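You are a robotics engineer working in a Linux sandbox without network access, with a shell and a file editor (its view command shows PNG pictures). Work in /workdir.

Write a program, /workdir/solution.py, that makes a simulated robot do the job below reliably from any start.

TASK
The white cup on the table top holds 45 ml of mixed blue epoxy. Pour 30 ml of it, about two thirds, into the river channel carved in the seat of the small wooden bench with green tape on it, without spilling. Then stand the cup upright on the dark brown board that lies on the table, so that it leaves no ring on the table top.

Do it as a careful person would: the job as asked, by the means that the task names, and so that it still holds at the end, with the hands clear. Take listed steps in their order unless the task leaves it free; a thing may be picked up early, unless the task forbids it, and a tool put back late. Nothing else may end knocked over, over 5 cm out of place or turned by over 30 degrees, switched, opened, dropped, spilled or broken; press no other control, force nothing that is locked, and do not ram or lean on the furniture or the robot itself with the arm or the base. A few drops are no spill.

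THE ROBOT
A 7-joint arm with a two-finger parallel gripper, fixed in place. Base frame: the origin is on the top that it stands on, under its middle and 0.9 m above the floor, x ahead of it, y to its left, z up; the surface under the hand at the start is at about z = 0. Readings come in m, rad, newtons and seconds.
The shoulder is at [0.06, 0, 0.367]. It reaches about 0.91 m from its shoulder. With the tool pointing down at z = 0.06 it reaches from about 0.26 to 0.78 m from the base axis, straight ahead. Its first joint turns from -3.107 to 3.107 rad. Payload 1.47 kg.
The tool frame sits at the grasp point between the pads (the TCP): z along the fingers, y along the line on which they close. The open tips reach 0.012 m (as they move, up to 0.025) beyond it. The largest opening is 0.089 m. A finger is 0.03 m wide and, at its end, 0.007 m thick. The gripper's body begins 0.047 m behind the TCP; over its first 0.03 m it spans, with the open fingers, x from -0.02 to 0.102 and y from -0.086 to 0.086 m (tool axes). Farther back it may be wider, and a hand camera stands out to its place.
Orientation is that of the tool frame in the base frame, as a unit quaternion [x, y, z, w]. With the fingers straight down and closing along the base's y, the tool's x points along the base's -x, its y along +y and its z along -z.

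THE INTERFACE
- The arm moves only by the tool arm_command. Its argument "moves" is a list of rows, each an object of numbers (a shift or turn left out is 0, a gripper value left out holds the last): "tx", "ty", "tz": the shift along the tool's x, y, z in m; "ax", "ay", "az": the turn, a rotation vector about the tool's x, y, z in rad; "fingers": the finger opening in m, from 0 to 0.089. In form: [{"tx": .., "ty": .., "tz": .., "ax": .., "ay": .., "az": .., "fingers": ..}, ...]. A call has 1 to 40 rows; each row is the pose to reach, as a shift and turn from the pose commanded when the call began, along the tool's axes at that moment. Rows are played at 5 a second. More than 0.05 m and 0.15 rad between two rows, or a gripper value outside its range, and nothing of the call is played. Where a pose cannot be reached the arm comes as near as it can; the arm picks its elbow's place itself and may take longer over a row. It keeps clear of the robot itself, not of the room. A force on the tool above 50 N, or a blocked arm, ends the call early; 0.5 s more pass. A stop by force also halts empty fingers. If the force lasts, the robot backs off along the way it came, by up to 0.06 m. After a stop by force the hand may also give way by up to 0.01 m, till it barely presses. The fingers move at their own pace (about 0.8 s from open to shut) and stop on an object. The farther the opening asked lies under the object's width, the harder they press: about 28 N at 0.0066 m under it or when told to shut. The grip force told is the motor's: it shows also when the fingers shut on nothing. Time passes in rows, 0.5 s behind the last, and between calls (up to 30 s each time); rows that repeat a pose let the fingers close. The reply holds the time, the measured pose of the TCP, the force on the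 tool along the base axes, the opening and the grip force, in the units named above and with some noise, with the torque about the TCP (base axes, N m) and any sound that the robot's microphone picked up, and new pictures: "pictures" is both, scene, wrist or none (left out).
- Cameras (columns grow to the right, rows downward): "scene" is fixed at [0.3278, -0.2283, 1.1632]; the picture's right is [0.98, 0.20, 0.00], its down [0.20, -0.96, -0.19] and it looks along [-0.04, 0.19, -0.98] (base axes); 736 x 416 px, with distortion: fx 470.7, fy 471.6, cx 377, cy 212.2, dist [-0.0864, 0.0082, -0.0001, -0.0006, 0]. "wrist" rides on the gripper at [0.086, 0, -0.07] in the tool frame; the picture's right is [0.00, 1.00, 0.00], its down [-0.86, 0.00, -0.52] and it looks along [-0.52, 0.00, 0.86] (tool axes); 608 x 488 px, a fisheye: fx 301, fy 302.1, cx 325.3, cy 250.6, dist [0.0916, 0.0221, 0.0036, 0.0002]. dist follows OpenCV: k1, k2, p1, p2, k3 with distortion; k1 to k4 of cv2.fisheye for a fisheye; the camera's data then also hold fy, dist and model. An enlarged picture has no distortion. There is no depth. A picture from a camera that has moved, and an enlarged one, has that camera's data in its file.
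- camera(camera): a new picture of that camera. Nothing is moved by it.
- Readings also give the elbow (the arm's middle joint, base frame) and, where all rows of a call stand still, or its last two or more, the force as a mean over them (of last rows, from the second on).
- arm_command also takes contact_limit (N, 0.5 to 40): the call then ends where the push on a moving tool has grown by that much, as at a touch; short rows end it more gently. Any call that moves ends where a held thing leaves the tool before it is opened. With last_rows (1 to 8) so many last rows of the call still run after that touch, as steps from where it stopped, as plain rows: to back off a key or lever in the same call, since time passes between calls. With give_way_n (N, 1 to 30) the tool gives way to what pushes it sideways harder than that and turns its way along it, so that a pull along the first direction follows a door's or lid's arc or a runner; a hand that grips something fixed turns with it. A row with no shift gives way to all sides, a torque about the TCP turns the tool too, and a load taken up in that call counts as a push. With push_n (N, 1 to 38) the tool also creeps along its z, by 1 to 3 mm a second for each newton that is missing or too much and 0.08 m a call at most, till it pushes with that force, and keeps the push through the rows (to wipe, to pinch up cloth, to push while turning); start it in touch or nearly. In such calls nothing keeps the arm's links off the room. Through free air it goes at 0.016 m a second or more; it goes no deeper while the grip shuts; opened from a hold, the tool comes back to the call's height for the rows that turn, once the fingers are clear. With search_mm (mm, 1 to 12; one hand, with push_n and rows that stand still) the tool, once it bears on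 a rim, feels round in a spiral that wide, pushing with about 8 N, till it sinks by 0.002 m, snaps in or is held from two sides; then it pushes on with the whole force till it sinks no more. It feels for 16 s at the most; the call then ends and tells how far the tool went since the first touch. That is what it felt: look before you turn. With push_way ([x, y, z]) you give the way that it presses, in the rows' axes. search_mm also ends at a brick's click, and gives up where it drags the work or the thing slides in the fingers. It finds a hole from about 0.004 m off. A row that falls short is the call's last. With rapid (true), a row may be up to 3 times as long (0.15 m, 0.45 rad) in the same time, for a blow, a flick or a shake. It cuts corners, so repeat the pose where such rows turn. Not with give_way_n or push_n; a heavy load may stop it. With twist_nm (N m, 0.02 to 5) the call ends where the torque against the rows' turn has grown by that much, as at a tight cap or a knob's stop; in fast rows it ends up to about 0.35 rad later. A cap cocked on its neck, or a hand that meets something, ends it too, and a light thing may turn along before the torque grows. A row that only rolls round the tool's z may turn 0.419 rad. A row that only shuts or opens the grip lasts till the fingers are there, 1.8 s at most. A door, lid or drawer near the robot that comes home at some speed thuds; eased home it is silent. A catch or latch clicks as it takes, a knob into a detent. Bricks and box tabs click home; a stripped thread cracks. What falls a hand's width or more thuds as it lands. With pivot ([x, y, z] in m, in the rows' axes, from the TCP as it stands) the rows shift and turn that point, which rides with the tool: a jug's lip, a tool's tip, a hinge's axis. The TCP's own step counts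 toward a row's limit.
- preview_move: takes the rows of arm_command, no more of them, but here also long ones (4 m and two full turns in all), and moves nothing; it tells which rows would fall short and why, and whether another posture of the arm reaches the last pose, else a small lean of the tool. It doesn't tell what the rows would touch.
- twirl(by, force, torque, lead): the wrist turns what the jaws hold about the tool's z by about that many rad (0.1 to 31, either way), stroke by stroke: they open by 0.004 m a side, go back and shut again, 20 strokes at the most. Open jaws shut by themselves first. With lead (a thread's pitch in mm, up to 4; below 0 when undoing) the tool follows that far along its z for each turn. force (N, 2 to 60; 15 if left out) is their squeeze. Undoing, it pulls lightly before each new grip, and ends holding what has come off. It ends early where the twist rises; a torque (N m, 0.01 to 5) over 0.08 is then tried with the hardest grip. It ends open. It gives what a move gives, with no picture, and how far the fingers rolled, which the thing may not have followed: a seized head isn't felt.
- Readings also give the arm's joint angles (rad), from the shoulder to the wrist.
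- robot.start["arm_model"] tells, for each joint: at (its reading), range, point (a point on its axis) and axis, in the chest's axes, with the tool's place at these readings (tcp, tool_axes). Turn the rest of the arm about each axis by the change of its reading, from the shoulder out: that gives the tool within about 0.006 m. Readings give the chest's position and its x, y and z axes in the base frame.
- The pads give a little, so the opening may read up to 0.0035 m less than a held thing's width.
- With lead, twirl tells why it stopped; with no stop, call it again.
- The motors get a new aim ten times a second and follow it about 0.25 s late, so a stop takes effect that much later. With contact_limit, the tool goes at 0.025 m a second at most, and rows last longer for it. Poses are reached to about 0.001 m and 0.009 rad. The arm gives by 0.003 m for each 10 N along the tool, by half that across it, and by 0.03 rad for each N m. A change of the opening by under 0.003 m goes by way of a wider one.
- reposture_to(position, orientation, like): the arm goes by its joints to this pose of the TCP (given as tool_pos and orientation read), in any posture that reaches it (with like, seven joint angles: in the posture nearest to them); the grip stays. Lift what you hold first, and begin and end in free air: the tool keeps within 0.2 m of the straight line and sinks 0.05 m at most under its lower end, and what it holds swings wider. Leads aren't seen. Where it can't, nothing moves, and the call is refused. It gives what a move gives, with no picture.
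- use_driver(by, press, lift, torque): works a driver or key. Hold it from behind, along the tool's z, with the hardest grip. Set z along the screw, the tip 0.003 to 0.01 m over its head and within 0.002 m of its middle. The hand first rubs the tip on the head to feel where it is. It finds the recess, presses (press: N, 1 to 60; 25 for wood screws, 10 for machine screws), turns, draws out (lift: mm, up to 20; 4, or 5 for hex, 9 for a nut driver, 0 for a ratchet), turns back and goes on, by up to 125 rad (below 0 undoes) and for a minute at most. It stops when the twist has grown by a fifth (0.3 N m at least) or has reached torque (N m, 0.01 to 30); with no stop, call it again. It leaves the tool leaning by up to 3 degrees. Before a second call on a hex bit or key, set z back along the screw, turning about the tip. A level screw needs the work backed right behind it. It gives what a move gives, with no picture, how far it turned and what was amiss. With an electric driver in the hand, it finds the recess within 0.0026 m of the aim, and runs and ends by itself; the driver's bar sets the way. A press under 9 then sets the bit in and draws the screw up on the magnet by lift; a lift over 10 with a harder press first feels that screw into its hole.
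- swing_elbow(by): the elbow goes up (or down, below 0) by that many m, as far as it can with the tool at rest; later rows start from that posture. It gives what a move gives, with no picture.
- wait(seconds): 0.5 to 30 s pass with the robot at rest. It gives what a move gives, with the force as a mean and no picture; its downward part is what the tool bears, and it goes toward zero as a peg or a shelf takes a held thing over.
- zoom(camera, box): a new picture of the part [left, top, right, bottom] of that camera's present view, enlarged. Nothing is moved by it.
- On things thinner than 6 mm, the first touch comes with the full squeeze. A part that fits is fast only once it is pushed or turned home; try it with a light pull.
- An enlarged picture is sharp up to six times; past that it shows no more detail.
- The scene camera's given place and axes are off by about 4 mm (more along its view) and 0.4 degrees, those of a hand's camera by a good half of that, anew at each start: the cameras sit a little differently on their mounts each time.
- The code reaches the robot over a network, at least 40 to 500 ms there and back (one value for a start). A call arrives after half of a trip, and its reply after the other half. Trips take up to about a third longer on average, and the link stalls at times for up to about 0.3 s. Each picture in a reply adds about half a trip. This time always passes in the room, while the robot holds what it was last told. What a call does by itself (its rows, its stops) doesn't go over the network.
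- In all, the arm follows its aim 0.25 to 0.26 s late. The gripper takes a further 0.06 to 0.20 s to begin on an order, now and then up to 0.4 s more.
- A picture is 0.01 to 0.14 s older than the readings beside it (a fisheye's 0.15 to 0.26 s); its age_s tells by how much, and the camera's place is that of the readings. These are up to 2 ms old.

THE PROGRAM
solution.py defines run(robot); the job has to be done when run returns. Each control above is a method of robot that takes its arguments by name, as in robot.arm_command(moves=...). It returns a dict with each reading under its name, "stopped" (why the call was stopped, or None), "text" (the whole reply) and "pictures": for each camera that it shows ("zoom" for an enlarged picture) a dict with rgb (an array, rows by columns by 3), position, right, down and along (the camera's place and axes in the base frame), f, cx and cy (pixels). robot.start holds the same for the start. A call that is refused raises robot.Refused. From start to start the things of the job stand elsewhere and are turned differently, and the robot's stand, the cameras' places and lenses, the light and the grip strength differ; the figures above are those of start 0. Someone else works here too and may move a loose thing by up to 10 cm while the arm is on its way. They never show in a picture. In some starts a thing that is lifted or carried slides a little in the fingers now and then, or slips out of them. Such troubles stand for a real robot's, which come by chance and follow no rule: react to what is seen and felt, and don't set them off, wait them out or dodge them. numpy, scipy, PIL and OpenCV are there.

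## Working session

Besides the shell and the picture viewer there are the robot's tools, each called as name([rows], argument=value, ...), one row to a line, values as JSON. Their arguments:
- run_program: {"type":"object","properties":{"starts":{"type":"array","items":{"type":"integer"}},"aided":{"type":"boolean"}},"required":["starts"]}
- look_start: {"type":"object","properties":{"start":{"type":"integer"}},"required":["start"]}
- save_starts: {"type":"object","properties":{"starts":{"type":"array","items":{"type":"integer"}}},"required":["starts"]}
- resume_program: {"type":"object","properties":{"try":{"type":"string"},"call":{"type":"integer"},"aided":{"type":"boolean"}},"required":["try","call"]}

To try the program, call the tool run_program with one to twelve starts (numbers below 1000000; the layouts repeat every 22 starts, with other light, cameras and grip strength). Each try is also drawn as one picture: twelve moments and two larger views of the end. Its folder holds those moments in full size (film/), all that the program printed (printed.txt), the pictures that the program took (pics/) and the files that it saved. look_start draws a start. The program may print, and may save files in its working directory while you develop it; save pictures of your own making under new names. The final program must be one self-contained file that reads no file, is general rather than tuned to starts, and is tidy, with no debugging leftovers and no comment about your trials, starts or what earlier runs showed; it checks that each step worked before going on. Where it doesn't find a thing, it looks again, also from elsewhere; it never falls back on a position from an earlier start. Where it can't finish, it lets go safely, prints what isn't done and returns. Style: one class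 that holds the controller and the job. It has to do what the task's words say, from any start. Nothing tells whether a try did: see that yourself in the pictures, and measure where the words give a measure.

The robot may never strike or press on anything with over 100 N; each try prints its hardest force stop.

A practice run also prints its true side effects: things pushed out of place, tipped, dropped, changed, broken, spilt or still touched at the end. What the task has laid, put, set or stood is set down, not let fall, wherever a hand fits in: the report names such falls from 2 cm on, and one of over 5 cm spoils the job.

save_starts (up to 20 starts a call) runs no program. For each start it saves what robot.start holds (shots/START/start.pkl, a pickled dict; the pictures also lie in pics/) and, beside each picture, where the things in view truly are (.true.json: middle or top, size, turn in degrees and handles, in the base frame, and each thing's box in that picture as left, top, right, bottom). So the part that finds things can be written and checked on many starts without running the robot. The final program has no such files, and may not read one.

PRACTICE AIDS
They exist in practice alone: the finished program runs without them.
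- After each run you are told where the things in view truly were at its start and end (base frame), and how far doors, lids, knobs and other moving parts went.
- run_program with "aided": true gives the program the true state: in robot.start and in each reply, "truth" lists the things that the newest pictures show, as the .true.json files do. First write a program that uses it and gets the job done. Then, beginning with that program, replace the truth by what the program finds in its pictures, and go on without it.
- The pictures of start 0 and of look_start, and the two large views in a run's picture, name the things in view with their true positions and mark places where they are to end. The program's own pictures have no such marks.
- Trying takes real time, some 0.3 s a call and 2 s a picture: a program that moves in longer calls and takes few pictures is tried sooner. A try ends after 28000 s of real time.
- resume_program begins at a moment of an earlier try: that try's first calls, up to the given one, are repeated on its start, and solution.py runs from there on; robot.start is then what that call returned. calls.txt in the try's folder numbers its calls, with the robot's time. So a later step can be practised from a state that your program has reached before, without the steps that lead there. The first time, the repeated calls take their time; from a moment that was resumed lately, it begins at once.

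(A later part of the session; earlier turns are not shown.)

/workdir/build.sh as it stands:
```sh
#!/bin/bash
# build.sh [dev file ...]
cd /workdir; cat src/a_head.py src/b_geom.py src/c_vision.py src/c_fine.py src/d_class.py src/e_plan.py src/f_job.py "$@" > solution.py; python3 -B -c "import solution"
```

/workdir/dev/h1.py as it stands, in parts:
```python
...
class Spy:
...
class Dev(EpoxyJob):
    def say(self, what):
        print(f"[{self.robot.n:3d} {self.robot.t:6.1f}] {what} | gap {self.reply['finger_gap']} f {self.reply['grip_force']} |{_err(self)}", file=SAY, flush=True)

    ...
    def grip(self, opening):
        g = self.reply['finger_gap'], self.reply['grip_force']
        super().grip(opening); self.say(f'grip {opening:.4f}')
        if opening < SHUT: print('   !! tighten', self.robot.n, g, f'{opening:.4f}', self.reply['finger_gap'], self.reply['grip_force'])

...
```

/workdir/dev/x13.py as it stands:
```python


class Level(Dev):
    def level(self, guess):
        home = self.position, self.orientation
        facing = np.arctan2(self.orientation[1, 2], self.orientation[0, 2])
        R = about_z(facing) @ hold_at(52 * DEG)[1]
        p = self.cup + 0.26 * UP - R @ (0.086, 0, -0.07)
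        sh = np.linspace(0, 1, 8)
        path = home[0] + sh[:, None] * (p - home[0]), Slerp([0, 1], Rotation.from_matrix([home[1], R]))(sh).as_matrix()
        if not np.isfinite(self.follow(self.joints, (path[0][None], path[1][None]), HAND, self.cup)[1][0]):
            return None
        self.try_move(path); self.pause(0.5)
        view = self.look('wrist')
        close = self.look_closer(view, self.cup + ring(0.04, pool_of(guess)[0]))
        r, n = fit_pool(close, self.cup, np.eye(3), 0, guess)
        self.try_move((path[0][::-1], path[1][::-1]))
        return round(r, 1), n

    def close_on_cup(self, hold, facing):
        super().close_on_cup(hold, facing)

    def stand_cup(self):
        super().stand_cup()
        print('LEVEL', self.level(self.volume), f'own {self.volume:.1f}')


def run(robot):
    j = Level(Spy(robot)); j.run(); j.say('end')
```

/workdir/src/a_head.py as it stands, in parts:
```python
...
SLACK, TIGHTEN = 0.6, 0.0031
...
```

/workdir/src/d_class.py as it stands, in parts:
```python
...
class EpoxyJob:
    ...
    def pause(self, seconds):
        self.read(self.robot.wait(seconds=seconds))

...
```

```bash
cd /workdir; cat runs/037_start100/say.txt | cut -c1-170
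```

```text
[  2    0.0] look_round ('cup', 'bench', 'board') lost set() cam 0.47 [-4.8  1.4  4.4] | gap 0.0888 f 0.1 | cup [-0.9 -0.7 -0. ] bench 0.1 4.1 0.0 board -0.3 -1.1 0.2
[  3   16.0] above total 2.12 cost 0.99 pitch 16 facing -138 dq [ 0.02  0.   -0.02  0.    0.01 -0.    0.  ] | gap 0.0888 f 0.0 | cup [-0.9 -0.7 -0. ] bench 0.1 4.1 0.0 bo
[  5   16.0] look_round ('cup', 'bench', 'board') lost set() cam 0.52 [-3.8  1.1  4.8] | gap 0.0888 f 0.0 | cup [-2.8 -3.3 -0. ] bench -0.4 1.7 0.2 board 0.4 -0.3 0.2
[  8   23.4] centre_cup | gap 0.0888 f 0.1 | cup [ 0.2  0.2 -0. ] bench -0.4 1.7 0.2 board 0.4 -0.3 0.2
[ 10   32.5] gauge hold [-9.4 -0.3 57.1] up [ 0.964  0.005 -0.266] | gap 0.0888 f 0.1 | held [ 0.7  0.6 -0.4] tilt 0.4/0 bench -0.4 1.7 0.2 board 0.4 -0.3 0.2
[ 12   36.8] grip 0.0760 | gap 0.0764 f 1.1 | cup [ 1.9  0.8 -0. ] bench -0.4 1.7 0.2 board 0.4 -0.3 0.2
[ 17   44.0] gauge hold [-11.3  -0.1  59.7] up [ 0.955  0.001 -0.296] | gap 0.0764 f 1.0 | held [-0.2 -0.6 -1.6] tilt 1.0/0 bench -0.4 1.7 0.2 board 0.4 -0.3 0.2
[ 19   44.0] look_round ('bench',) lost set() cam 0.55 [-4.   1.   4.7] | gap 0.0764 f 1.0 | held [-0.2 -0.6 -1.6] tilt 1.0/0 bench -0.4 0.7 0.0 board 0.4 -0.3 0.2
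[ 22   52.6] look_round ('bench',) lost set() cam 0.55 [-4.   1.   4.7] | gap 0.0764 f 0.9 | held [ 0.6 -1.1 -1.1] tilt 0.1/1 bench -0.4 0.7 0.0 board 0.4 -0.3 0.2
[ 22   52.6] over cost 0.94 share 0.62 side 90 dq [-0.03  0.01  0.04 -0.    0.01  0.01 -0.03] | gap 0.0764 f 0.9 | held [ 0.6 -1.1 -1.1] tilt 0.1/1 bench -0.4 0.7 0.0 boa
[ 23   52.6] gauge hold [-10.   -0.8  60.3] up [ 0.955  0.001 -0.297] | gap 0.0764 f 0.9 | held [ 0.8  0.3 -1.7] tilt 0.2/1 bench -0.4 0.7 0.0 board 0.4 -0.3 0.2
[ 25   61.3] gauge hold [-10.1  -0.7  60.1] up [ 0.956  0.01  -0.292] | gap 0.0764 f 0.9 | held [-0.9 -0.2 -2.2] tilt 44.4/45 bench -0.4 0.7 0.0 board 0.4 -0.3 0.2
[ 26   61.3] recheck bench hidden | gap 0.0764 f 0.9 | held [-0.9 -0.2 -2.2] tilt 44.4/45 bench -0.4 0.7 0.0 board 0.4 -0.3 0.2
[ 31   68.7] gauge hold [-10.1  -1.2  60.4] up [ 0.953  0.016 -0.302] | gap 0.0764 f 0.9 | held [-1.6 -0.3 -2.1] tilt 63.4/64 bench -0.4 0.7 0.0 board 0.4 -0.3 0.2
[ 33   82.8] tilt 77.8 | gap 0.0764 f 1.6 | held [-2.2 -0.6 -1.6] tilt 77.9/79 bench -0.4 0.7 0.0 board 0.4 -0.3 0.2
[ 35   84.4] gauge hold [-10.5  -1.3  60.1] up [ 0.954  0.006 -0.3  ] | gap 0.0764 f 0.8 | held [-1.9 -0.4 -1.6] tilt 78.5/79 bench -0.4 0.7 0.0 board 0.4 -0.3 0.2
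[ 37   89.3] tilt 79.8 | gap 0.0764 f 0.9 | held [-1.5 -0.6 -1.5] tilt 79.5/80 bench -0.4 0.7 0.0 board 0.4 -0.3 0.2
[ 39   97.9] gauge hold [-10.3  -1.2  60.6] up [ 0.952  0.008 -0.306] | gap 0.0764 f 0.1 | held [-1.9 -0.9 -1.4] tilt 79.3/80 bench -0.4 0.7 0.0 board 0.4 -0.3 0.2
[ 46  113.0] gauge hold [-10.3  -0.7  60.1] up [ 0.954  0.005 -0.299] | gap 0.0764 f 0.4 | held [ 0.9  0.1 -1.8] tilt 0.5/2 bench -0.4 0.7 0.0 board 0.4 -0.3 0.2
[ 47  113.0] VOLUME 16.8 -> 15.1 | gap 0.0764 f 0.4 | held [ 0.9  0.1 -1.8] tilt 0.5/2 bench -0.4 0.7 0.0 board 0.4 -0.3 0.2
[ 49  113.0] look_round ('board',) lost set() cam 0.55 [-4.   1.   4.7] | gap 0.0764 f 0.4 | held [ 0.9  0.1 -1.8] tilt 0.5/2 bench -0.4 0.7 0.0 board 0.6 -0.7 0.2
[ 52  120.4] look_round ('board',) lost set() cam 0.55 [-4.   1.   4.7] | gap 0.0764 f 0.9 | held [ 0.2 -0.8 -2.1] tilt 0.4/2 bench -0.4 0.7 0.0 board 0.6 0.2 0.5
[ 55  126.3] gauge hold [-11.4  -0.1  59.9] up [ 0.954  0.004 -0.301] | gap 0.0764 f 0.7 | held [-0.6 -0.4 -1.9] tilt 0.3/2 bench -0.4 0.7 0.0 board 0.6 0.2 0.5
[ 56  126.3] recheck board scene | gap 0.0764 f 0.7 | held [-0.6 -0.4 -1.9] tilt 0.3/2 bench -0.4 0.7 0.0 board 0.6 -0.3 0.1
[ 59  130.2] gauge hold [-11.1  -0.2  59.9] up [ 0.955  0.003 -0.298] | gap 0.0764 f 0.9 | held [-0.2 -0.4 -1.9] tilt 0.4/2 bench -0.4 0.7 0.0 board 0.6 -0.3 0.1
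[ 59  130.2] recheck board wrist | gap 0.0764 f 0.9 | held [-0.2 -0.4 -1.9] tilt 0.4/2 bench -0.4 0.7 0.0 board 2.1 -3.3 0.3
[ 59  130.2] set_down [ 0.1928 -0.6221  0.019 ] | gap 0.0764 f 0.9 | held [-0.2 -0.4 -1.9] tilt 0.4/2 bench -0.4 0.7 0.0 board 2.1 -3.3 0.3
[ 63  137.4] gauge hold [-10.5   0.1  57.7] up [ 0.95   0.005 -0.312] | gap 0.0764 f 0.9 | held [-0.2 -0.3 -1. ] tilt 0.4/0 bench -0.4 0.7 0.0 board 2.1 -3.3 0.3
[ 64  140.6] grip 0.0890 | gap 0.0886 f 0.1 | cup [-0.4 -0.6  0. ] bench -0.4 0.7 0.0 board 2.1 -3.3 0.3
[ 65  143.1] down | gap 0.0886 f 0.1 | cup [-0.4 -0.6  0. ] bench -0.4 0.7 0.0 board 2.1 -3.3 0.3
[ 68  145.1] centre_cup | gap 0.0886 f 0.1 | cup [ 0.4 -0.3  0. ] bench -0.4 0.7 0.0 board 2.1 -3.3 0.3
[ 69  145.1] recheck board wrist | gap 0.0886 f 0.1 | cup [ 0.4 -0.3  0. ] bench -0.4 0.7 0.0 board 1.1 -0.8 0.5
[ 75  156.2] end | gap 0.0886 f 0.1 | cup [ 0.4 -0.3  0. ] bench -0.4 0.7 0.0 board 1.1 -0.8 0.5
```

```bash
cd /workdir; cat dev/t32.py; python3 dev/t32.py 2 037_start100:47 037_start100:74 037_start103:38 037_start103:66; ls runs/037_start103; grep -h " grip " runs/03[347]*/log.txt | grep -v "gap 0.08" | cut -c1-60; cat > dev/x14.py <<'EOF'


class Tight(Level):
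    done = False

    def tilt(self, option, start, end, swing):
        super().tilt(option, start, end, swing)
        if swing < 0.01 and not self.done:
            self.done = True
            fs = []
            for _ in range(3):
                self.pause(0.5); fs.append(self.reply['grip_force'])
            self.grip(self.opening - TIGHTEN)
            for _ in range(3):
                self.pause(0.5); fs.append(self.reply['grip_force'])
            print('forces', fs)


def run(robot):
    j = Tight(Spy(robot)); j.run(); j.say('end')
EOF
./build.sh dev/h1.py dev/x13.py dev/x14.py
```

```text
import sys,pickle,cv2,numpy as np
sys.path.insert(0,'dev'); from tile import tile
ims=[]
for a in sys.argv[2:]:
    r,n=a.split(':')
    im=pickle.load(open(f'runs/{r}/v{int(n):03d}.pkl','rb'))['view']['rgb'][:,:,::-1].copy()
    s=min(608/im.shape[1],488/im.shape[0]); im=cv2.resize(im,None,fx=s,fy=s,interpolation=cv2.INTER_AREA)
    cv2.putText(im,a,(5,20),0,0.6,(0,255,255),2); ims.append(im)
cv2.imwrite('out/a.png',tile(ims,int(sys.argv[1])))
calls.txt
film.png
log.txt
printed.txt
say.txt
solution.py
v001.pkl
v002.pkl
v004.pkl
v005.pkl
v007.pkl
v008.pkl
v010.pkl
v015.pkl
v016.pkl
v017.pkl
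v019.pkl
v020.pkl
v021.pkl
v023.pkl
v024.pkl
v027.pkl
v032.pkl
v035.pkl
v040.pkl
v041.pkl
v042.pkl
v043.pkl
v045.pkl
v046.pkl
v048.pkl
v049.pkl
v051.pkl
v052.pkl
v055.pkl
v059.pkl
v060.pkl
v061.pkl
v065.pkl
v066.pkl
12 39.2 grip gap 0.0769 f 1.8 pos [0.3582, 0.0524, 0.058] F 
12 42.0 grip gap 0.0774 f 3.1 pos [0.3656, 0.2969, 0.0594] F
12 37.5 grip gap 0.0773 f 2.6 pos [0.5289, -0.3071, 0.0564] 
12 37.3 grip gap 0.0768 f 2.2 pos [0.6316, 0.1292, 0.0583] F
12 37.0 grip gap 0.0769 f 2.4 pos [0.2894, 0.1117, 0.0582] F
12 36.9 grip gap 0.0772 f 3.1 pos [0.5647, -0.1781, 0.0584] 
12 41.0 grip gap 0.0767 f 1.9 pos [0.4704, -0.2353, 0.0573] 
66 176.8 grip gap 0.0744 f 3.0 pos [0.4734, -0.2254, 0.0991]
12 40.2 grip gap 0.0773 f 2.6 pos [0.6691, -0.0007, 0.058] F
12 40.4 grip gap 0.0771 f 3.5 pos [0.5871, -0.332, 0.0585] F
12 42.9 grip gap 0.077 f 3.0 pos [0.2988, 0.262, 0.0577] F [
12 35.8 grip gap 0.0769 f 1.8 pos [0.7251, -0.3571, 0.0574] 
12 34.1 grip gap 0.0769 f 2.1 pos [0.2818, 0.127, 0.0572] F 
12 38.7 grip gap 0.0774 f 3.3 pos [0.6417, -0.3593, 0.0584] 
12 42.0 grip gap 0.0762 f 2.7 pos [0.496, 0.0205, 0.0583] F 
12 37.4 grip gap 0.0772 f 2.6 pos [0.5992, -0.1013, 0.058] F
12 35.0 grip gap 0.0763 f 1.6 pos [0.485, 0.0177, 0.0571] F 
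12 38.8 grip gap 0.0771 f 2.7 pos [0.6189, -0.2296, 0.0578] 
12 37.8 grip gap 0.0767 f 1.8 pos [0.5854, 0.036, 0.0578] F 
12 34.8 grip gap 0.0773 f 2.2 pos [0.4645, 0.0361, 0.0578] F
12 40.3 grip gap 0.077 f 1.7 pos [0.4707, -0.2351, 0.0572] F
12 41.3 grip gap 0.0774 f 2.9 pos [0.2299, 0.2903, 0.0581] F
12 42.4 grip gap 0.0771 f 2.6 pos [0.3611, 0.292, 0.0585] F 
12 36.8 grip gap 0.0764 f 1.1 pos [0.3065, -0.4612, 0.058] F
12 40.4 grip gap 0.0767 f 2.1 pos [0.4701, -0.2376, 0.0581] 
12 44.1 grip gap 0.0773 f 2.2 pos [0.2311, 0.293, 0.0578] F Traceback (most recent call last):
  File "/workdir/dev/t32.py", line 6, in <module>
    im=pickle.load(open(f'runs/{r}/v{int(n):03d}.pkl','rb'))['view']['rgb'][:,:,::-1].copy()
                   ~~~~^^^^^^^^^^^^^^^^^^^^^^^^^^^^^^^^^^^^
FileNotFoundError: [Errno 2] No such file or directory: 'runs/037_start103/v038.pkl'
```

View /workdir/out/a.png

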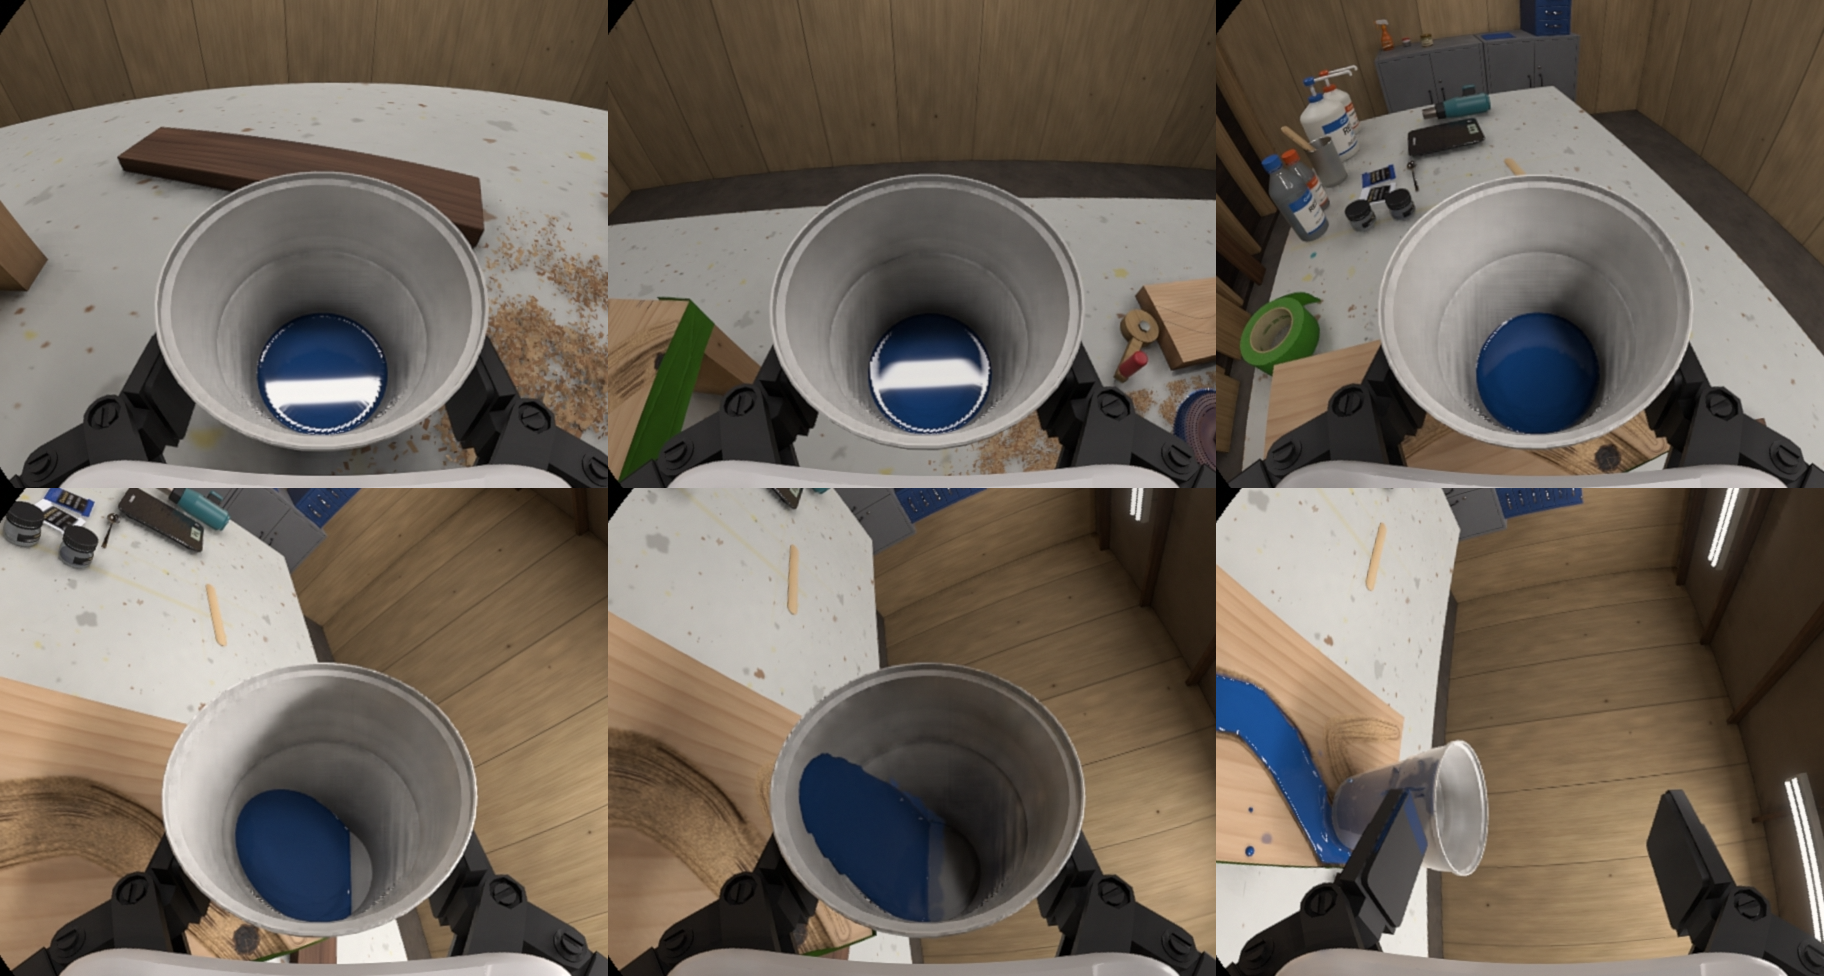

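```bash
cd /workdir; python3 dev/t32.py 2 037_start100:47 037_start100:74 037_start103:41 037_start103:66
```

```text
(no output)
```

View /workdir/out/a.png

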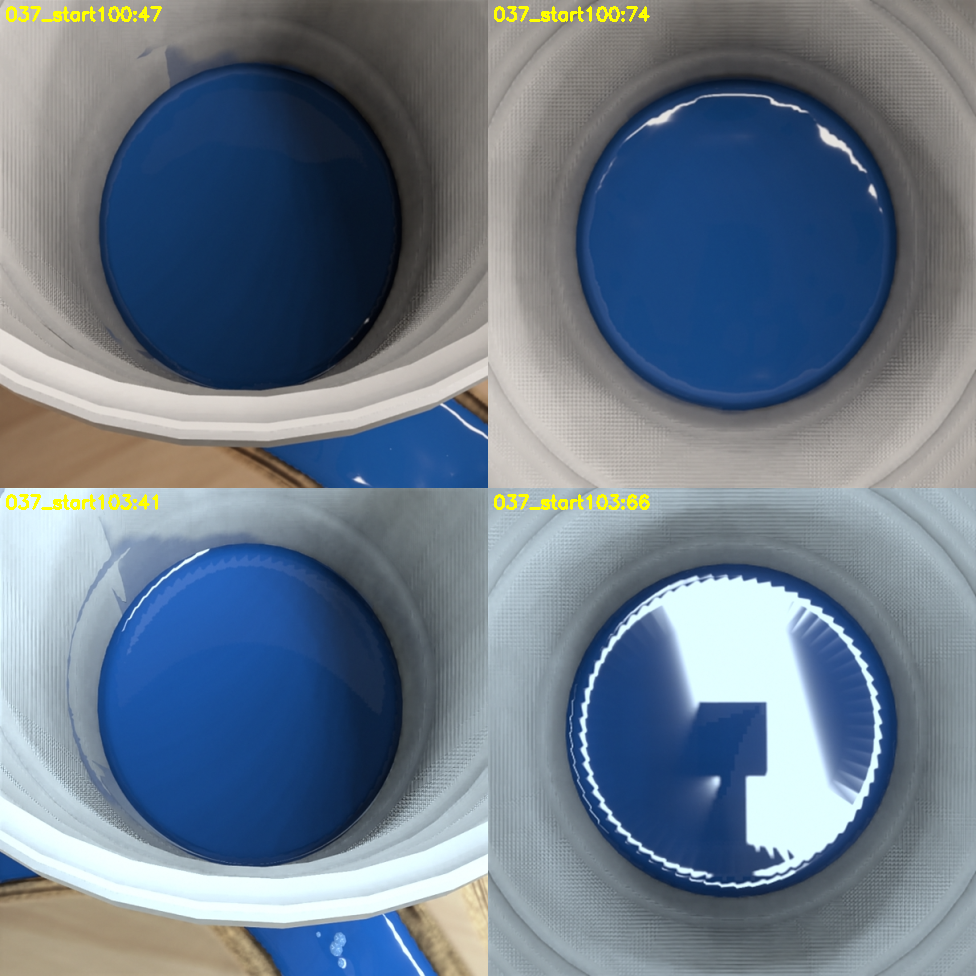

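run_program(starts=[100,102], aided=true)

```text
start 100: the program ran to its end; ended at 194 s after 89 calls; force stops 0; side effects: mixing cup broken; picture: runs/038_start100/film.png
truly, at the start (base frame, m): mixing cup middle [0.3, -0.468, 0.047], turned -172.0 degrees; model bench middle [0.55, -0.642, 0.1], turned -136.0 degrees; walnut offcut middle [0.19, -0.624, 0.01], turned 23.0 degrees; rasp disc middle [0.124, -0.205, 0.101], turned to 0.0 degrees (shut 0.0, open 360.0); long tape strip middle [0.469, -0.643, 0.178], turned -136.0 degrees
truly, at the end (base frame, m): mixing cup middle [0.491, -0.663, 0.247], turned -78.0 degrees; model bench middle [0.55, -0.642, 0.1], turned -136.0 degrees; walnut offcut middle [0.19, -0.624, 0.01], turned 23.0 degrees; long tape strip middle [0.469, -0.643, 0.178], turned -136.0 degrees; short tape strip middle [0.587, -0.517, 0.183], turned -136.0 degrees
truly, parts that move: rasp disc turns from 0 (shut) to 360 (open) degrees: 0 at the start, 0 to 0 on the way, 0 at the end; grinder switch slides from 0 (shut) to 12 (open) mm: 0 at the start, 0 to 0 on the way, 0 at the end; cam clamp lever turns from 0 (shut) to 90 (open) degrees: 0 at the start, 0 to 0 on the way, 0 at the end
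   !! stopped 12 stopped in row 5: the held thing left the tool; the commande
   !! 16 heard: crack
   !! stopped 16 stopped in row 5: the held thing left the tool; the commande
   !! tighten 16 (0.0764, 0.0) 0.0729 0.0738 1.8
   !! tighten 38 (0.0734, 0.7) 0.0698 0.0722 14.9
forces [1.0, 0.8, 0.7, 6.4, 6.6, 6.6]
   !! stopped 52 stopped in row 4: the held thing left the tool; the commande
   !! tighten 56 (0.0698, 0.0) 0.0667 0.0666 0.0
Trouble: the cup is not in the fingers.
   at ['attempt:1486', 'finish:1517', 'pour:1411', 'measure_content:1639', 'measure_content:1374', 'move:903', 'check_grip:934']
Trouble: the cup does not show where it stood.
   at ['attempt:1486', 'finish:1515', 'take_cup:1308', 'centre_cup:1619', 'centre_cup:1057']
Trouble: found no way to take the cup.
   at ['attempt:1486', 'finish:1515', 'take_cup:1296', 'go_above_cup:1615', 'go_above_cup:1291']
Trouble: found no way to take the cup.
   at ['attempt:1486', 'finish:1515', 'take_cup:1296', 'go_above_cup:1615', 'go_above_cup:1291']
Trouble: found no way to take the cup.
   at ['attempt:1486', 'finish:1515', 'take_cup:1296', 'go_above_cup:1615', 'go_above_cup:1291']
Trouble: found no way to take the cup.
   at ['attempt:1486', 'finish:1515', 'take_cup:1296', 'go_above_cup:1615', 'go_above_cup:1291']
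Not done: 30 ml were to be poured; about 22 ml have left the cup.
Not done: the cup is not on the board.

start 102: the program ran to its end; ended at 171 s after 72 calls; force stops 0; side effects: none; picture: runs/038_start102/film.png
truly, at the start (base frame, m): mixing cup middle [0.465, 0.027, 0.047], turned 48.0 degrees; model bench middle [0.336, -0.379, 0.1], turned 72.0 degrees; walnut offcut middle [0.292, 0.319, 0.01], turned 72.0 degrees
truly, at the end (base frame, m): mixing cup middle [0.307, 0.313, 0.066], turned 109.0 degrees; model bench middle [0.336, -0.379, 0.1], turned 72.0 degrees; walnut offcut middle [0.292, 0.319, 0.01], turned 72.0 degrees
truly, parts that move: rasp disc turns from 0 (shut) to 360 (open) degrees: 0 at the start, 0 to 0 on the way, 0 at the end; cam clamp lever turns from 0 (shut) to 90 (open) degrees: 0 at the start, 0 to 0 on the way, 0 at the end; tape tail turns from -8 (shut) to 120 (open) degrees: 0 at the start, 0 to 0 on the way, 0 at the end; clamp drawer slides from 0 (shut) to 380 (open) mm: 0 at the start, 0 to 0 on the way, 0 at the end
   !! slide 14 41.5 0.0775 0.0768 2.7
   !! tighten 32 (0.0769, 2.2) 0.0729 0.075 6.0
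forces [2.1, 2.1, 2.2, 6.0, 6.5, 6.6]
   volume law 15.4 -> 14.7 reading [(13.9, 65)]
LEVEL (np.float64(7.8), np.int64(101)) own 14.7
Poured about 30 ml into the channel.
The cup stands on the board.
```

```bash
cd /workdir; cut -c1-150 runs/038_start100/log.txt | head -48; echo; grep -B1 -A4 " grip " runs/038_start102/log.txt | cut -c1-150; ls runs/038_start100; grep -l crack runs/*/printed.txt
```

```text
0 0.0 start gap 0.0888 f 0.1 pos [0.2372, -0.3751, 0.4414] F [0.2, 1.0, 1.4] [([0.3, -0.468, 0.047], 0)]
3 9.7 reposture_to gap 0.0888 f 0.0 pos [0.3413, -0.4304, 0.355] F [0.0, -0.4, -0.6] [([0.3, -0.468, 0.047], 0)]
6 16.9 arm_command gap 0.0888 f 0.1 pos [0.3383, -0.4333, 0.1855] F [-0.2, -0.2, 0.4] [([0.3, -0.468, 0.047], 0)]
9 25.8 arm_command gap 0.0888 f 0.1 pos [0.3078, -0.4612, 0.0577] F [0.0, 0.1, -0.3] [([0.3, -0.468, 0.047], 0)]
11 27.9 arm_command gap 0.0888 f 0.1 pos [0.3068, -0.4618, 0.0584] F [0.9, 0.9, -0.4] [([0.3, -0.468, 0.047], 0)]
12 30.2 grip gap 0.0764 f 0.5 pos [0.3072, -0.4614, 0.0578] F [-0.4, 1.1, 0.8] [([0.299, -0.469, 0.047], 0)]
13 31.4 wait gap 0.0764 f 0.1 pos [0.3072, -0.4614, 0.0578] F [1.3, -0.6, -0.6] [([0.299, -0.469, 0.047], 0)]
14 32.5 wait gap 0.0764 f 0.5 pos [0.3072, -0.4614, 0.0578] F [-0.1, 0.8, 0.6] [([0.299, -0.469, 0.047], 0)]
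15 33.7 wait gap 0.0764 f 0.0 pos [0.3072, -0.4614, 0.0578] F [-0.1, 0.3, -0.2] [([0.299, -0.469, 0.047], 0)]
16 35.7 grip gap 0.0738 f 1.8 pos [0.3073, -0.4612, 0.0581] F [0.4, 0.0, -0.5] [([0.298, -0.469, 0.047], 0)]
17 37.8 arm_command gap 0.0733 f 1.3 pos [0.3076, -0.4621, 0.078] F [-0.1, 0.4, -1.0] [([0.299, -0.47, 0.067], 0)]
18 40.6 arm_command gap 0.0733 f 1.0 pos [0.3077, -0.4626, 0.3124] F [0.6, -0.1, -0.8] [([0.299, -0.471, 0.302], 0)]
22 49.4 arm_command gap 0.0733 f 1.6 pos [0.4938, -0.6562, 0.3185] F [0.3, -0.2, 0.0] [([0.499, -0.667, 0.307], 4)]
26 56.1 arm_command gap 0.0734 f 1.4 pos [0.4861, -0.6645, 0.287] F [-0.4, -0.2, -0.6] [([0.484, -0.678, 0.279], 45)]
29 59.9 arm_command gap 0.0734 f 1.3 pos [0.4909, -0.6614, 0.2926] F [0.1, 0.3, -0.8] [([0.486, -0.676, 0.288], 65)]
30 61.0 wait gap 0.0734 f 1.8 pos [0.4911, -0.6613, 0.2921] F [0.1, -0.6, 0.1] [([0.486, -0.676, 0.287], 65)]
32 67.7 arm_command gap 0.0734 f 1.0 pos [0.4945, -0.6592, 0.297] F [-0.3, -1.3, -0.5] [([0.49, -0.674, 0.293], 72)]
33 73.7 arm_command gap 0.0734 f 0.6 pos [0.4985, -0.6573, 0.3021] F [1.4, -0.7, -0.3] [([0.493, -0.672, 0.3], 78)]
34 74.9 wait gap 0.0734 f 1.0 pos [0.4984, -0.6573, 0.302] F [0.2, 0.5, -0.2] [([0.493, -0.672, 0.3], 78)]
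35 76.0 wait gap 0.0734 f 1.0 pos [0.4984, -0.6573, 0.302] F [0.3, -0.7, -0.7] [([0.493, -0.672, 0.3], 78)]
36 77.2 wait gap 0.0734 f 0.8 pos [0.4984, -0.6573, 0.302] F [0.2, -0.3, -1.0] [([0.493, -0.672, 0.3], 78)]
37 78.3 wait gap 0.0734 f 0.7 pos [0.4984, -0.6573, 0.302] F [0.4, 0.2, -1.0] [([0.493, -0.672, 0.3], 78)]
38 80.7 grip gap 0.0722 f 14.9 pos [0.4994, -0.6576, 0.3027] F [-0.2, 0.5, 0.7] [([0.493, -0.684, 0.292], 68)]
39 81.8 wait gap 0.0718 f 6.4 pos [0.4985, -0.6574, 0.3025] F [-0.3, -0.2, -0.5] [([0.492, -0.684, 0.292], 68)]
40 83.0 wait gap 0.0718 f 6.6 pos [0.4984, -0.6574, 0.3023] F [0.3, -0.1, -0.3] [([0.492, -0.684, 0.292], 68)]
41 84.1 wait gap 0.0718 f 6.6 pos [0.4985, -0.6574, 0.3024] F [-0.4, 0.1, 0.5] [([0.492, -0.684, 0.292], 68)]
42 85.8 wait gap 0.0718 f 6.3 pos [0.4985, -0.6574, 0.3024] F [0.8, 0.4, -0.5] [([0.492, -0.684, 0.292], 68)]
44 96.2 arm_command gap 0.0718 f 6.5 pos [0.501, -0.6442, 0.3037] F [0.6, 0.4, -0.8] [([0.495, -0.672, 0.296], 75)]
45 104.9 wait gap 0.0718 f 6.2 pos [0.501, -0.6442, 0.3038] F [-0.3, 0.2, -1.3] [([0.495, -0.672, 0.296], 75)]
47 110.7 arm_command gap 0.0718 f 6.6 pos [0.4872, -0.6493, 0.2934] F [-0.1, -0.5, -0.3] [([0.486, -0.675, 0.28], 53)]
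48 112.8 wait gap 0.0718 f 6.5 pos [0.4872, -0.6494, 0.2936] F [0.2, 0.0, -0.1] [([0.486, -0.676, 0.28], 53)]
49 116.7 arm_command gap 0.0718 f 6.1 pos [0.4864, -0.6493, 0.3249] F [0.3, -0.8, -0.6] [([0.5, -0.669, 0.308], 2)]
50 119.3 wait gap 0.0718 f 6.2 pos [0.4862, -0.6495, 0.3248] F [-0.6, 0.6, 0.1] [([0.499, -0.669, 0.308], 2)]
52 124.0 arm_command gap 0.0841 f 0.0 pos [0.4904, -0.6505, 0.3271] F [0.0, 0.2, -0.9] [([0.491, -0.663, 0.247], 0)]
53 125.1 wait gap 0.0698 f 0.1 pos [0.4904, -0.6505, 0.327] F [0.5, 0.1, -0.1] [([0.491, -0.663, 0.247], 0)]
54 126.2 wait gap 0.0698 f 0.1 pos [0.4904, -0.6505, 0.3271] F [-0.1, 0.2, 0.0] [([0.491, -0.663, 0.247], 0)]
55 127.4 wait gap 0.0698 f 0.0 pos [0.4904, -0.6505, 0.3271] F [0.1, 0.4, 0.3] [([0.491, -0.663, 0.247], 0)]
56 129.0 grip gap 0.0666 f 0.0 pos [0.4904, -0.6505, 0.327] F [-0.8, 0.1, 0.1] [([0.491, -0.663, 0.247], 0)]
57 130.2 wait gap 0.0666 f 0.0 pos [0.4904, -0.6505, 0.327] F [-1.2, -0.7, 1.0] [([0.491, -0.663, 0.247], 0)]
58 131.3 wait gap 0.0666 f 0.0 pos [0.4904, -0.6505, 0.327] F [0.6, -0.8, -0.7] [([0.491, -0.663, 0.247], 0)]
59 132.5 wait gap 0.0666 f 0.1 pos [0.4904, -0.6505, 0.327] F [0.1, -1.4, 0.3] [([0.491, -0.663, 0.247], 0)]
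60 134.5 grip gap 0.0891 f 0.1 pos [0.4904, -0.6505, 0.327] F [-0.1, 0.5, -0.7] [([0.491, -0.663, 0.247], 0)]
61 137.0 arm_command gap 0.0891 f 0.0 pos [0.4725, -0.6051, 0.3401] F [-1.3, 0.7, -0.1] [([0.491, -0.663, 0.247], 0)]
62 138.4 arm_command gap 0.0891 f 0.0 pos [0.4724, -0.6054, 0.3556] F [0.2, 0.3, -0.1] [([0.491, -0.663, 0.247], 0)]
65 147.4 reposture_to gap 0.0891 f 0.0 pos [0.4765, -0.6196, 0.3551] F [-0.3, -1.1, 0.1] [([0.491, -0.663, 0.247], 0)]
68 154.6 arm_command gap 0.0891 f 0.1 pos [0.4773, -0.623, 0.3051] F [-0.2, 0.1, 0.2] [([0.491, -0.663, 0.247], 0)]
71 157.3 grip gap 0.0891 f 0.0 pos [0.4772, -0.6229, 0.3044] F [-1.3, -0.4, -0.3] [([0.491, -0.663, 0.247], 0)]
72 159.8 arm_command gap 0.0891 f 0.0 pos [0.4622, -0.5762, 0.3193] F [-0.3, -0.2, 0.1] [([0.491, -0.663, 0.247], 0)]

11 34.2 arm_command gap 0.089 f 0.0 pos [0.468, 0.034, 0.0584] F [-0.5, -0.2, 0.1] [([0.465, 0.027, 0.047], 0)]
12 36.2 grip gap 0.077 f 3.5 pos [0.4682, 0.0342, 0.0587] F [0.1, 1.2, 1.4] [([0.464, 0.027, 0.047], 0)]
13 38.4 arm_command gap 0.0775 f 4.6 pos [0.4687, 0.0334, 0.077] F [0.2, 0.1, -1.3] [([0.465, 0.026, 0.066], 0)]
14 41.5 arm_command gap 0.0768 f 2.7 pos [0.4693, 0.035, 0.3126] F [0.9, 0.2, -1.6] [([0.466, 0.027, 0.301], 0)]
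18 51.4 arm_command gap 0.0769 f 2.0 pos [0.3289, -0.367, 0.3133] F [-1.1, -0.2, -1.5] [([0.319, -0.368, 0.301], 4)]
22 59.6 arm_command gap 0.0769 f 2.4 pos [0.3284, -0.3553, 0.2856] F [0.4, 0.2, -0.4] [([0.317, -0.348, 0.277], 46)]
--
31 86.9 wait gap 0.0769 f 2.2 pos [0.3312, -0.3648, 0.3019] F [-0.3, 0.4, -0.7] [([0.32, -0.355, 0.299], 78)]
32 88.9 grip gap 0.075 f 6.0 pos [0.3312, -0.3648, 0.3017] F [0.2, 0.6, -0.5] [([0.319, -0.354, 0.299], 78)]
33 90.2 wait gap 0.075 f 6.0 pos [0.3312, -0.3648, 0.3017] F [-0.7, -0.4, -0.6] [([0.319, -0.354, 0.299], 78)]
34 91.5 wait gap 0.075 f 6.5 pos [0.3312, -0.3648, 0.3017] F [-0.7, -0.1, -0.9] [([0.319, -0.354, 0.299], 78)]
35 92.8 wait gap 0.075 f 6.6 pos [0.3312, -0.3648, 0.3017] F [-0.3, 0.1, -1.1] [([0.319, -0.354, 0.299], 78)]
36 94.6 wait gap 0.075 f 5.8 pos [0.3312, -0.3648, 0.3017] F [-0.2, 0.0, -0.5] [([0.319, -0.354, 0.299], 78)]
--
59 150.7 arm_command gap 0.0751 f 7.8 pos [0.305, 0.3147, 0.0925] F [-0.4, -0.2, 0.6] [([0.312, 0.308, 0.069], 8)]
61 153.9 grip gap 0.0889 f 0.0 pos [0.305, 0.3147, 0.0926] F [-0.9, -0.4, 0.0] [([0.307, 0.313, 0.066], 0)]
62 156.7 arm_command gap 0.0889 f 0.0 pos [0.2706, 0.3504, 0.1057] F [-0.3, 0.7, 0.0] [([0.307, 0.313, 0.066], 0)]
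63 158.7 arm_command gap 0.0889 f 0.0 pos [0.2709, 0.3505, 0.2085] F [-0.3, 0.4, -0.2] [([0.307, 0.313, 0.066], 0)]
67 163.1 arm_command gap 0.0889 f 0.1 pos [0.2703, 0.3514, 0.3519] F [0.0, 0.0, -0.1] [([0.307, 0.313, 0.066], 0)]
68 165.9 arm_command gap 0.0889 f 0.1 pos [0.2912, 0.3319, 0.1705] F [-0.2, -0.5, 0.2] [([0.307, 0.313, 0.066], 0)]
calls.txt
film
film.png
log.txt
pics
printed.txt
say.txt
solution.py
v001.pkl
v002.pkl
v004.pkl
v005.pkl
v007.pkl
v008.pkl
v010.pkl
v019.pkl
v020.pkl
v021.pkl
v023.pkl
v024.pkl
v025.pkl
v027.pkl
v028.pkl
v031.pkl
v043.pkl
v046.pkl
v051.pkl
v063.pkl
v064.pkl
v066.pkl
v067.pkl
v069.pkl
v070.pkl
v074.pkl
v075.pkl
v078.pkl
v079.pkl
v082.pkl
v083.pkl
v086.pkl
v087.pkl
runs/006_start5/printed.txt
runs/007_start5/printed.txt
runs/019_start20/printed.txt
runs/019_start8/printed.txt
runs/021_start2/printed.txt
runs/021_start21/printed.txt
runs/021_start3/printed.txt
runs/021_start4/printed.txt
runs/021_start8/printed.txt
runs/024_start0/printed.txt
runs/028_start14/printed.txt
runs/038_start100/printed.txt
```

```bash
cd /workdir; grep -B3 -A8 " grip " runs/028_start14/log.txt | cut -c1-150 | head -40; head -12 runs/028_start14/printed.txt; cat > dev/p1.py <<'EOF'
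import numpy as np
def show(tag, r):
    t = [(x['centre'], x.get('tilt')) for x in r.get('truth') or [] if 'cup' in x['name']]
    print(tag, r.get('time_s'), 'gap', r.get('finger_gap'), 'f', r.get('grip_force'), (r.get('stopped') or '')[:45], t, [l for l in r.get('text', '').split('\n') if 'heard' in l])

def run(robot):
    def g(*vals):
        show(f'{vals[0]}..{vals[-1]}', robot.arm_command(moves=[{'fingers': float(v)} for v in vals]))
    def f():
        print('   mean force', np.mean([robot.wait(seconds=0.5)['grip_force'] for _ in range(6)]).round(2))
    for v in (0.0853, 0.0822, 0.0791, 0.076): g(v)
    f(); g(0.089)
    g(0.0791); g(0.076)
    f(); g(0.089)
    g(0.076)
    f(); g(0.089)
    g(*[0.076] * 5)
    f(); g(0.089)
    for v in (0.0853, 0.0822, 0.0791, 0.076): g(v)
    f(); g(0.089)
EOF
cp dev/p1.py solution.py
```

```text
6 28.2 arm_command gap 0.0888 f 0.1 pos [0.4711, 0.0816, 0.1844] F [0.3, 0.4, 0.0] [([0.465, 0.027, 0.047], 0)]
9 36.8 arm_command gap 0.0888 f 0.0 pos [0.4658, 0.036, 0.0583] F [0.4, 0.2, -0.7] [([0.465, 0.027, 0.047], 0)]
11 38.9 arm_command gap 0.0888 f 0.0 pos [0.4667, 0.0367, 0.0579] F [0.5, 0.0, -0.2] [([0.465, 0.027, 0.047], 0)]
12 40.8 grip gap 0.0772 f 2.2 pos [0.4667, 0.0368, 0.0581] F [0.3, -0.8, 1.2] [([0.465, 0.027, 0.047], 0)]
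13 42.8 arm_command gap 0.0772 f 2.1 pos [0.4677, 0.0361, 0.0781] F [1.3, 1.2, -0.5] [([0.466, 0.026, 0.067], 0)]
14 45.6 arm_command gap 0.0762 f 3.5 pos [0.4664, 0.0364, 0.3126] F [0.2, -0.2, -1.0] [([0.464, 0.025, 0.301], 1)]
18 55.1 arm_command gap 0.0762 f 3.2 pos [0.3336, -0.3659, 0.3143] F [0.1, -0.4, -1.0] [([0.322, -0.367, 0.303], 0)]
22 62.5 arm_command gap 0.0762 f 3.1 pos [0.3319, -0.3547, 0.2826] F [-0.5, -0.4, -1.1] [([0.32, -0.348, 0.275], 45)]
24 68.3 arm_command gap 0.0762 f 2.6 pos [0.3309, -0.3583, 0.2934] F [0.6, 0.7, -0.3] [([0.318, -0.351, 0.288], 61)]
25 69.4 wait gap 0.0762 f 2.3 pos [0.331, -0.358, 0.2929] F [0.4, 0.3, -0.6] [([0.318, -0.351, 0.287], 61)]
27 78.5 arm_command gap 0.0762 f 2.3 pos [0.3328, -0.3587, 0.2995] F [-0.5, -0.6, 0.0] [([0.32, -0.352, 0.295], 68)]
28 85.5 arm_command gap 0.0762 f 2.4 pos [0.3325, -0.3634, 0.3029] F [-0.3, -0.8, 0.0] [([0.319, -0.356, 0.3], 76)]
--
44 125.0 wait gap 0.0754 f 0.1 pos [0.3882, 0.2328, 0.3131] F [0.0, -0.3, 0.0] [([0.332, 0.152, 0.047], 0)]
45 126.1 wait gap 0.0754 f 0.1 pos [0.3882, 0.2327, 0.3131] F [-0.6, -0.4, 0.4] [([0.332, 0.152, 0.047], 0)]
46 127.1 wait gap 0.0754 f 0.0 pos [0.3882, 0.2327, 0.3131] F [0.3, -1.0, -0.1] [([0.332, 0.152, 0.047], 0)]
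47 128.7 grip gap 0.0728 f 0.1 pos [0.3882, 0.2327, 0.3131] F [1.4, 0.5, 0.6] [([0.332, 0.152, 0.047], 0)]
48 129.8 wait gap 0.0728 f 0.0 pos [0.3882, 0.2327, 0.3131] F [-0.1, -0.2, -0.2] [([0.332, 0.152, 0.047], 0)]
49 130.8 wait gap 0.0728 f 0.2 pos [0.3882, 0.2327, 0.3131] F [-1.0, -0.5, -0.2] [([0.332, 0.152, 0.047], 0)]
50 131.9 wait gap 0.0728 f 0.2 pos [0.3882, 0.2327, 0.3131] F [0.5, -0.3, -0.2] [([0.332, 0.152, 0.047], 0)]
51 133.8 grip gap 0.0889 f 0.0 pos [0.3882, 0.2327, 0.313] F [0.4, -0.7, -0.5] [([0.332, 0.152, 0.047], 0)]
52 136.2 arm_command gap 0.0889 f 0.1 pos [0.3611, 0.2727, 0.3265] F [0.6, 0.5, 0.4] [([0.332, 0.152, 0.047], 0)]
53 137.6 arm_command gap 0.0889 f 0.0 pos [0.3612, 0.2734, 0.3558] F [0.6, 0.0, 0.7] [([0.332, 0.152, 0.047], 0)]
56 154.0 reposture_to gap 0.0889 f 0.1 pos [0.39, 0.1632, 0.3547] F [0.3, -0.1, -0.1] [([0.332, 0.152, 0.047], 0)]
59 161.5 arm_command gap 0.0889 f 0.0 pos [0.3882, 0.1648, 0.1843] F [0.7, -0.8, 0.2] [([0.332, 0.152, 0.047], 0)]
62 169.9 arm_command gap 0.0889 f 0.1 pos [0.3425, 0.1565, 0.0593] F [-0.4, 0.2, 0.3] [([0.332, 0.152, 0.047], 0)]
64 171.8 arm_command gap 0.0889 f 0.1 pos [0.3398, 0.1574, 0.057] F [-0.5, 0.1, -0.2] [([0.332, 0.152, 0.047], 0)]
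65 173.8 grip gap 0.0764 f 1.4 pos [0.3401, 0.1577, 0.0581] F [0.2, 0.4, 0.0] [([0.33, 0.155, 0.047], 0)]
66 175.8 arm_command gap 0.0764 f 1.7 pos [0.3409, 0.1569, 0.0779] F [-0.7, 0.5, -0.3] [([0.33, 0.155, 0.067], 0)]
67 178.6 arm_command gap 0.0764 f 1.1 pos [0.3408, 0.1575, 0.313] F [-0.2, 0.0, -0.4] [([0.329, 0.155, 0.301], 1)]
70 184.8 arm_command gap 0.0764 f 1.1 pos [0.3176, 0.3048, 0.3121] F [0.7, 0.4, 0.3] [([0.312, 0.315, 0.301], 1)]
73 189.0 arm_command gap 0.0764 f 0.8 pos [0.3175, 0.3058, 0.1221] F [-0.6, -0.4, 0.2] [([0.312, 0.316, 0.11], 1)]
74 190.1 wait gap 0.0764 f 0.7 pos [0.3174, 0.3058, 0.122] F [0.2, 1.6, 0.9] [([0.311, 0.316, 0.11], 1)]
75 191.1 wait gap 0.0764 f 0.5 pos [0.3174, 0.3059, 0.122] F [0.0, -0.8, 0.2] [([0.311, 0.316, 0.11], 1)]
76 192.2 wait gap 0.0764 f 0.8 pos [0.3174, 0.3059, 0.122] F [1.1, -0.5, 0.1] [([0.311, 0.316, 0.11], 1)]
77 194.6 grip gap 0.0764 f 8.7 pos [0.3174, 0.3059, 0.1222] F [-0.1, -0.9, 1.2] [([0.311, 0.317, 0.066], 0)]
82 201.0 arm_command gap 0.0753 f 7.6 pos [0.3179, 0.3059, 0.0998] F [1.9, 0.8, 7.5] [([0.311, 0.317, 0.066], 0)]
87 207.5 arm_command gap 0.0872 f 0.0 pos [0.317, 0.302, 0.0875] F [0.0, -0.4, -0.3] [([0.309, 0.316, 0.066], 0)]
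88 208.6 wait gap 0.071 f 0.0 pos [0.3171, 0.3019, 0.0883] F [0.1, 0.1, 0.5] [([0.309, 0.317, 0.066], 0)]
89 209.6 wait gap 0.0733 f 4.1 pos [0.3169, 0.3023, 0.088] F [0.7, 1.0, 0.5] [([0.309, 0.317, 0.066], 0)]
   !! slide 14 45.6 0.0772 0.0762 3.5
   volume law 15.0 -> 15.9 reading [(16.9, 77)]
   !! stopped 42 stopped in row 23: the held thing left the tool; the command
   !! 43 heard: thud
   !! slide 43 123.9 0.0789 0.0762 0.5
   !! stopped 43 stopped in row 7: the held thing left the tool; the commande
   !! slide 44 125.0 0.0762 0.0754 0.1
   !! tighten 47 (0.0754, 0.0) 0.0729 0.0728 0.1
Trouble: the cup is not in the fingers.
   at ['attempt:1459', 'finish:1491', 'stand_cup:1654', 'stand_cup:1406', 'carry:1322', 'move:891', 'check_grip:922']
   !! 77 heard: crack
   !! stopped 77 stopped in row 5: the held thing left the tool; the commande
```

resume_program(try="038_start100", call=11, aided=true)

```text
start 100: the program ran to its end; ended at 86 s after 47 calls; force stops 0; side effects: none; picture: runs/039_start100/film.png
truly, at the start (base frame, m): mixing cup middle [0.3, -0.468, 0.047], turned -172.0 degrees; model bench middle [0.55, -0.642, 0.1], turned -136.0 degrees; walnut offcut middle [0.19, -0.624, 0.01], turned 23.0 degrees; rasp disc middle [0.124, -0.205, 0.101], turned to 0.0 degrees (shut 0.0, open 360.0); long tape strip middle [0.469, -0.643, 0.178], turned -136.0 degrees
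truly, at the end (base frame, m): mixing cup middle [0.298, -0.469, 0.047], turned -172.0 degrees; model bench middle [0.55, -0.642, 0.1], turned -136.0 degrees; walnut offcut middle [0.19, -0.624, 0.01], turned 23.0 degrees; long tape strip middle [0.469, -0.643, 0.178], turned -136.0 degrees; angle grinder middle [0.236, -0.158, 0.043], turned 23.0 degrees; short tape strip middle [0.587, -0.517, 0.183], turned -136.0 degrees; rasp disc middle [0.124, -0.205, 0.101], turned to 0.0 degrees (shut 0.0, open 360.0); grinder switch middle [0.196, -0.136, 0.037], slid to 0.0 (shut 0.0, open 0.012); cam clamp lever middle [-0.003, -0.317, 0.016], turned to 0.0 degrees (shut 0.0, open 90.0)
truly, parts that move: rasp disc turns from 0 (shut) to 360 (open) degrees: 0 at the start, 0 to 0 on the way, 0 at the end; grinder switch slides from 0 (shut) to 12 (open) mm: 0 at the start, 0 to 0 on the way, 0 at the end; cam clamp lever turns from 0 (shut) to 90 (open) degrees: 0 at the start, 0 to 0 on the way, 0 at the end
0.0853..0.0853 29.3 gap 0.0847 f 0.0  [([0.3, -0.468, 0.047], 0)] []
0.0822..0.0822 30.6 gap 0.0819 f 0.1  [([0.3, -0.468, 0.047], 0)] []
0.0791..0.0791 32.0 gap 0.079 f 0.7  [([0.3, -0.468, 0.047], 0)] []
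0.076..0.076 34.1 gap 0.0772 f 4.2 stopped in row 1: the held thing left the too [([0.299, -0.469, 0.047], 0)] []
   mean force 2.48
0.089..0.089 42.2 gap 0.0882 f 0.1  [([0.299, -0.469, 0.047], 0)] []
0.0791..0.0791 43.3 gap 0.0786 f 0.8  [([0.299, -0.469, 0.047], 0)] []
0.076..0.076 44.3 gap 0.0736 f 20.0  [([0.299, -0.47, 0.047], 0)] []
   mean force 0.17
0.089..0.089 52.4 gap 0.089 f 0.0  [([0.299, -0.469, 0.047], 0)] []
0.076..0.076 53.6 gap 0.0763 f 0.1  [([0.298, -0.469, 0.047], 0)] []
   mean force 0.07
0.089..0.089 61.7 gap 0.0887 f 0.1  [([0.298, -0.469, 0.047], 0)] []
0.076..0.076 63.6 gap 0.0761 f 0.2  [([0.298, -0.469, 0.047], 0)] []
   mean force 0.08
0.089..0.089 71.9 gap 0.089 f 0.1  [([0.298, -0.469, 0.047], 0)] []
0.0853..0.0853 73.3 gap 0.0849 f 0.0  [([0.298, -0.469, 0.047], 0)] []
0.0822..0.0822 74.6 gap 0.0819 f 0.0  [([0.298, -0.469, 0.047], 0)] []
0.0791..0.0791 76.0 gap 0.0788 f 0.1  [([0.298, -0.469, 0.047], 0)] []
0.076..0.076 77.3 gap 0.076 f 0.1  [([0.298, -0.469, 0.047], 0)] []
   mean force 0.03
0.089..0.089 85.8 gap 0.0889 f 0.0  [([0.298, -0.469, 0.047], 0)] []
```

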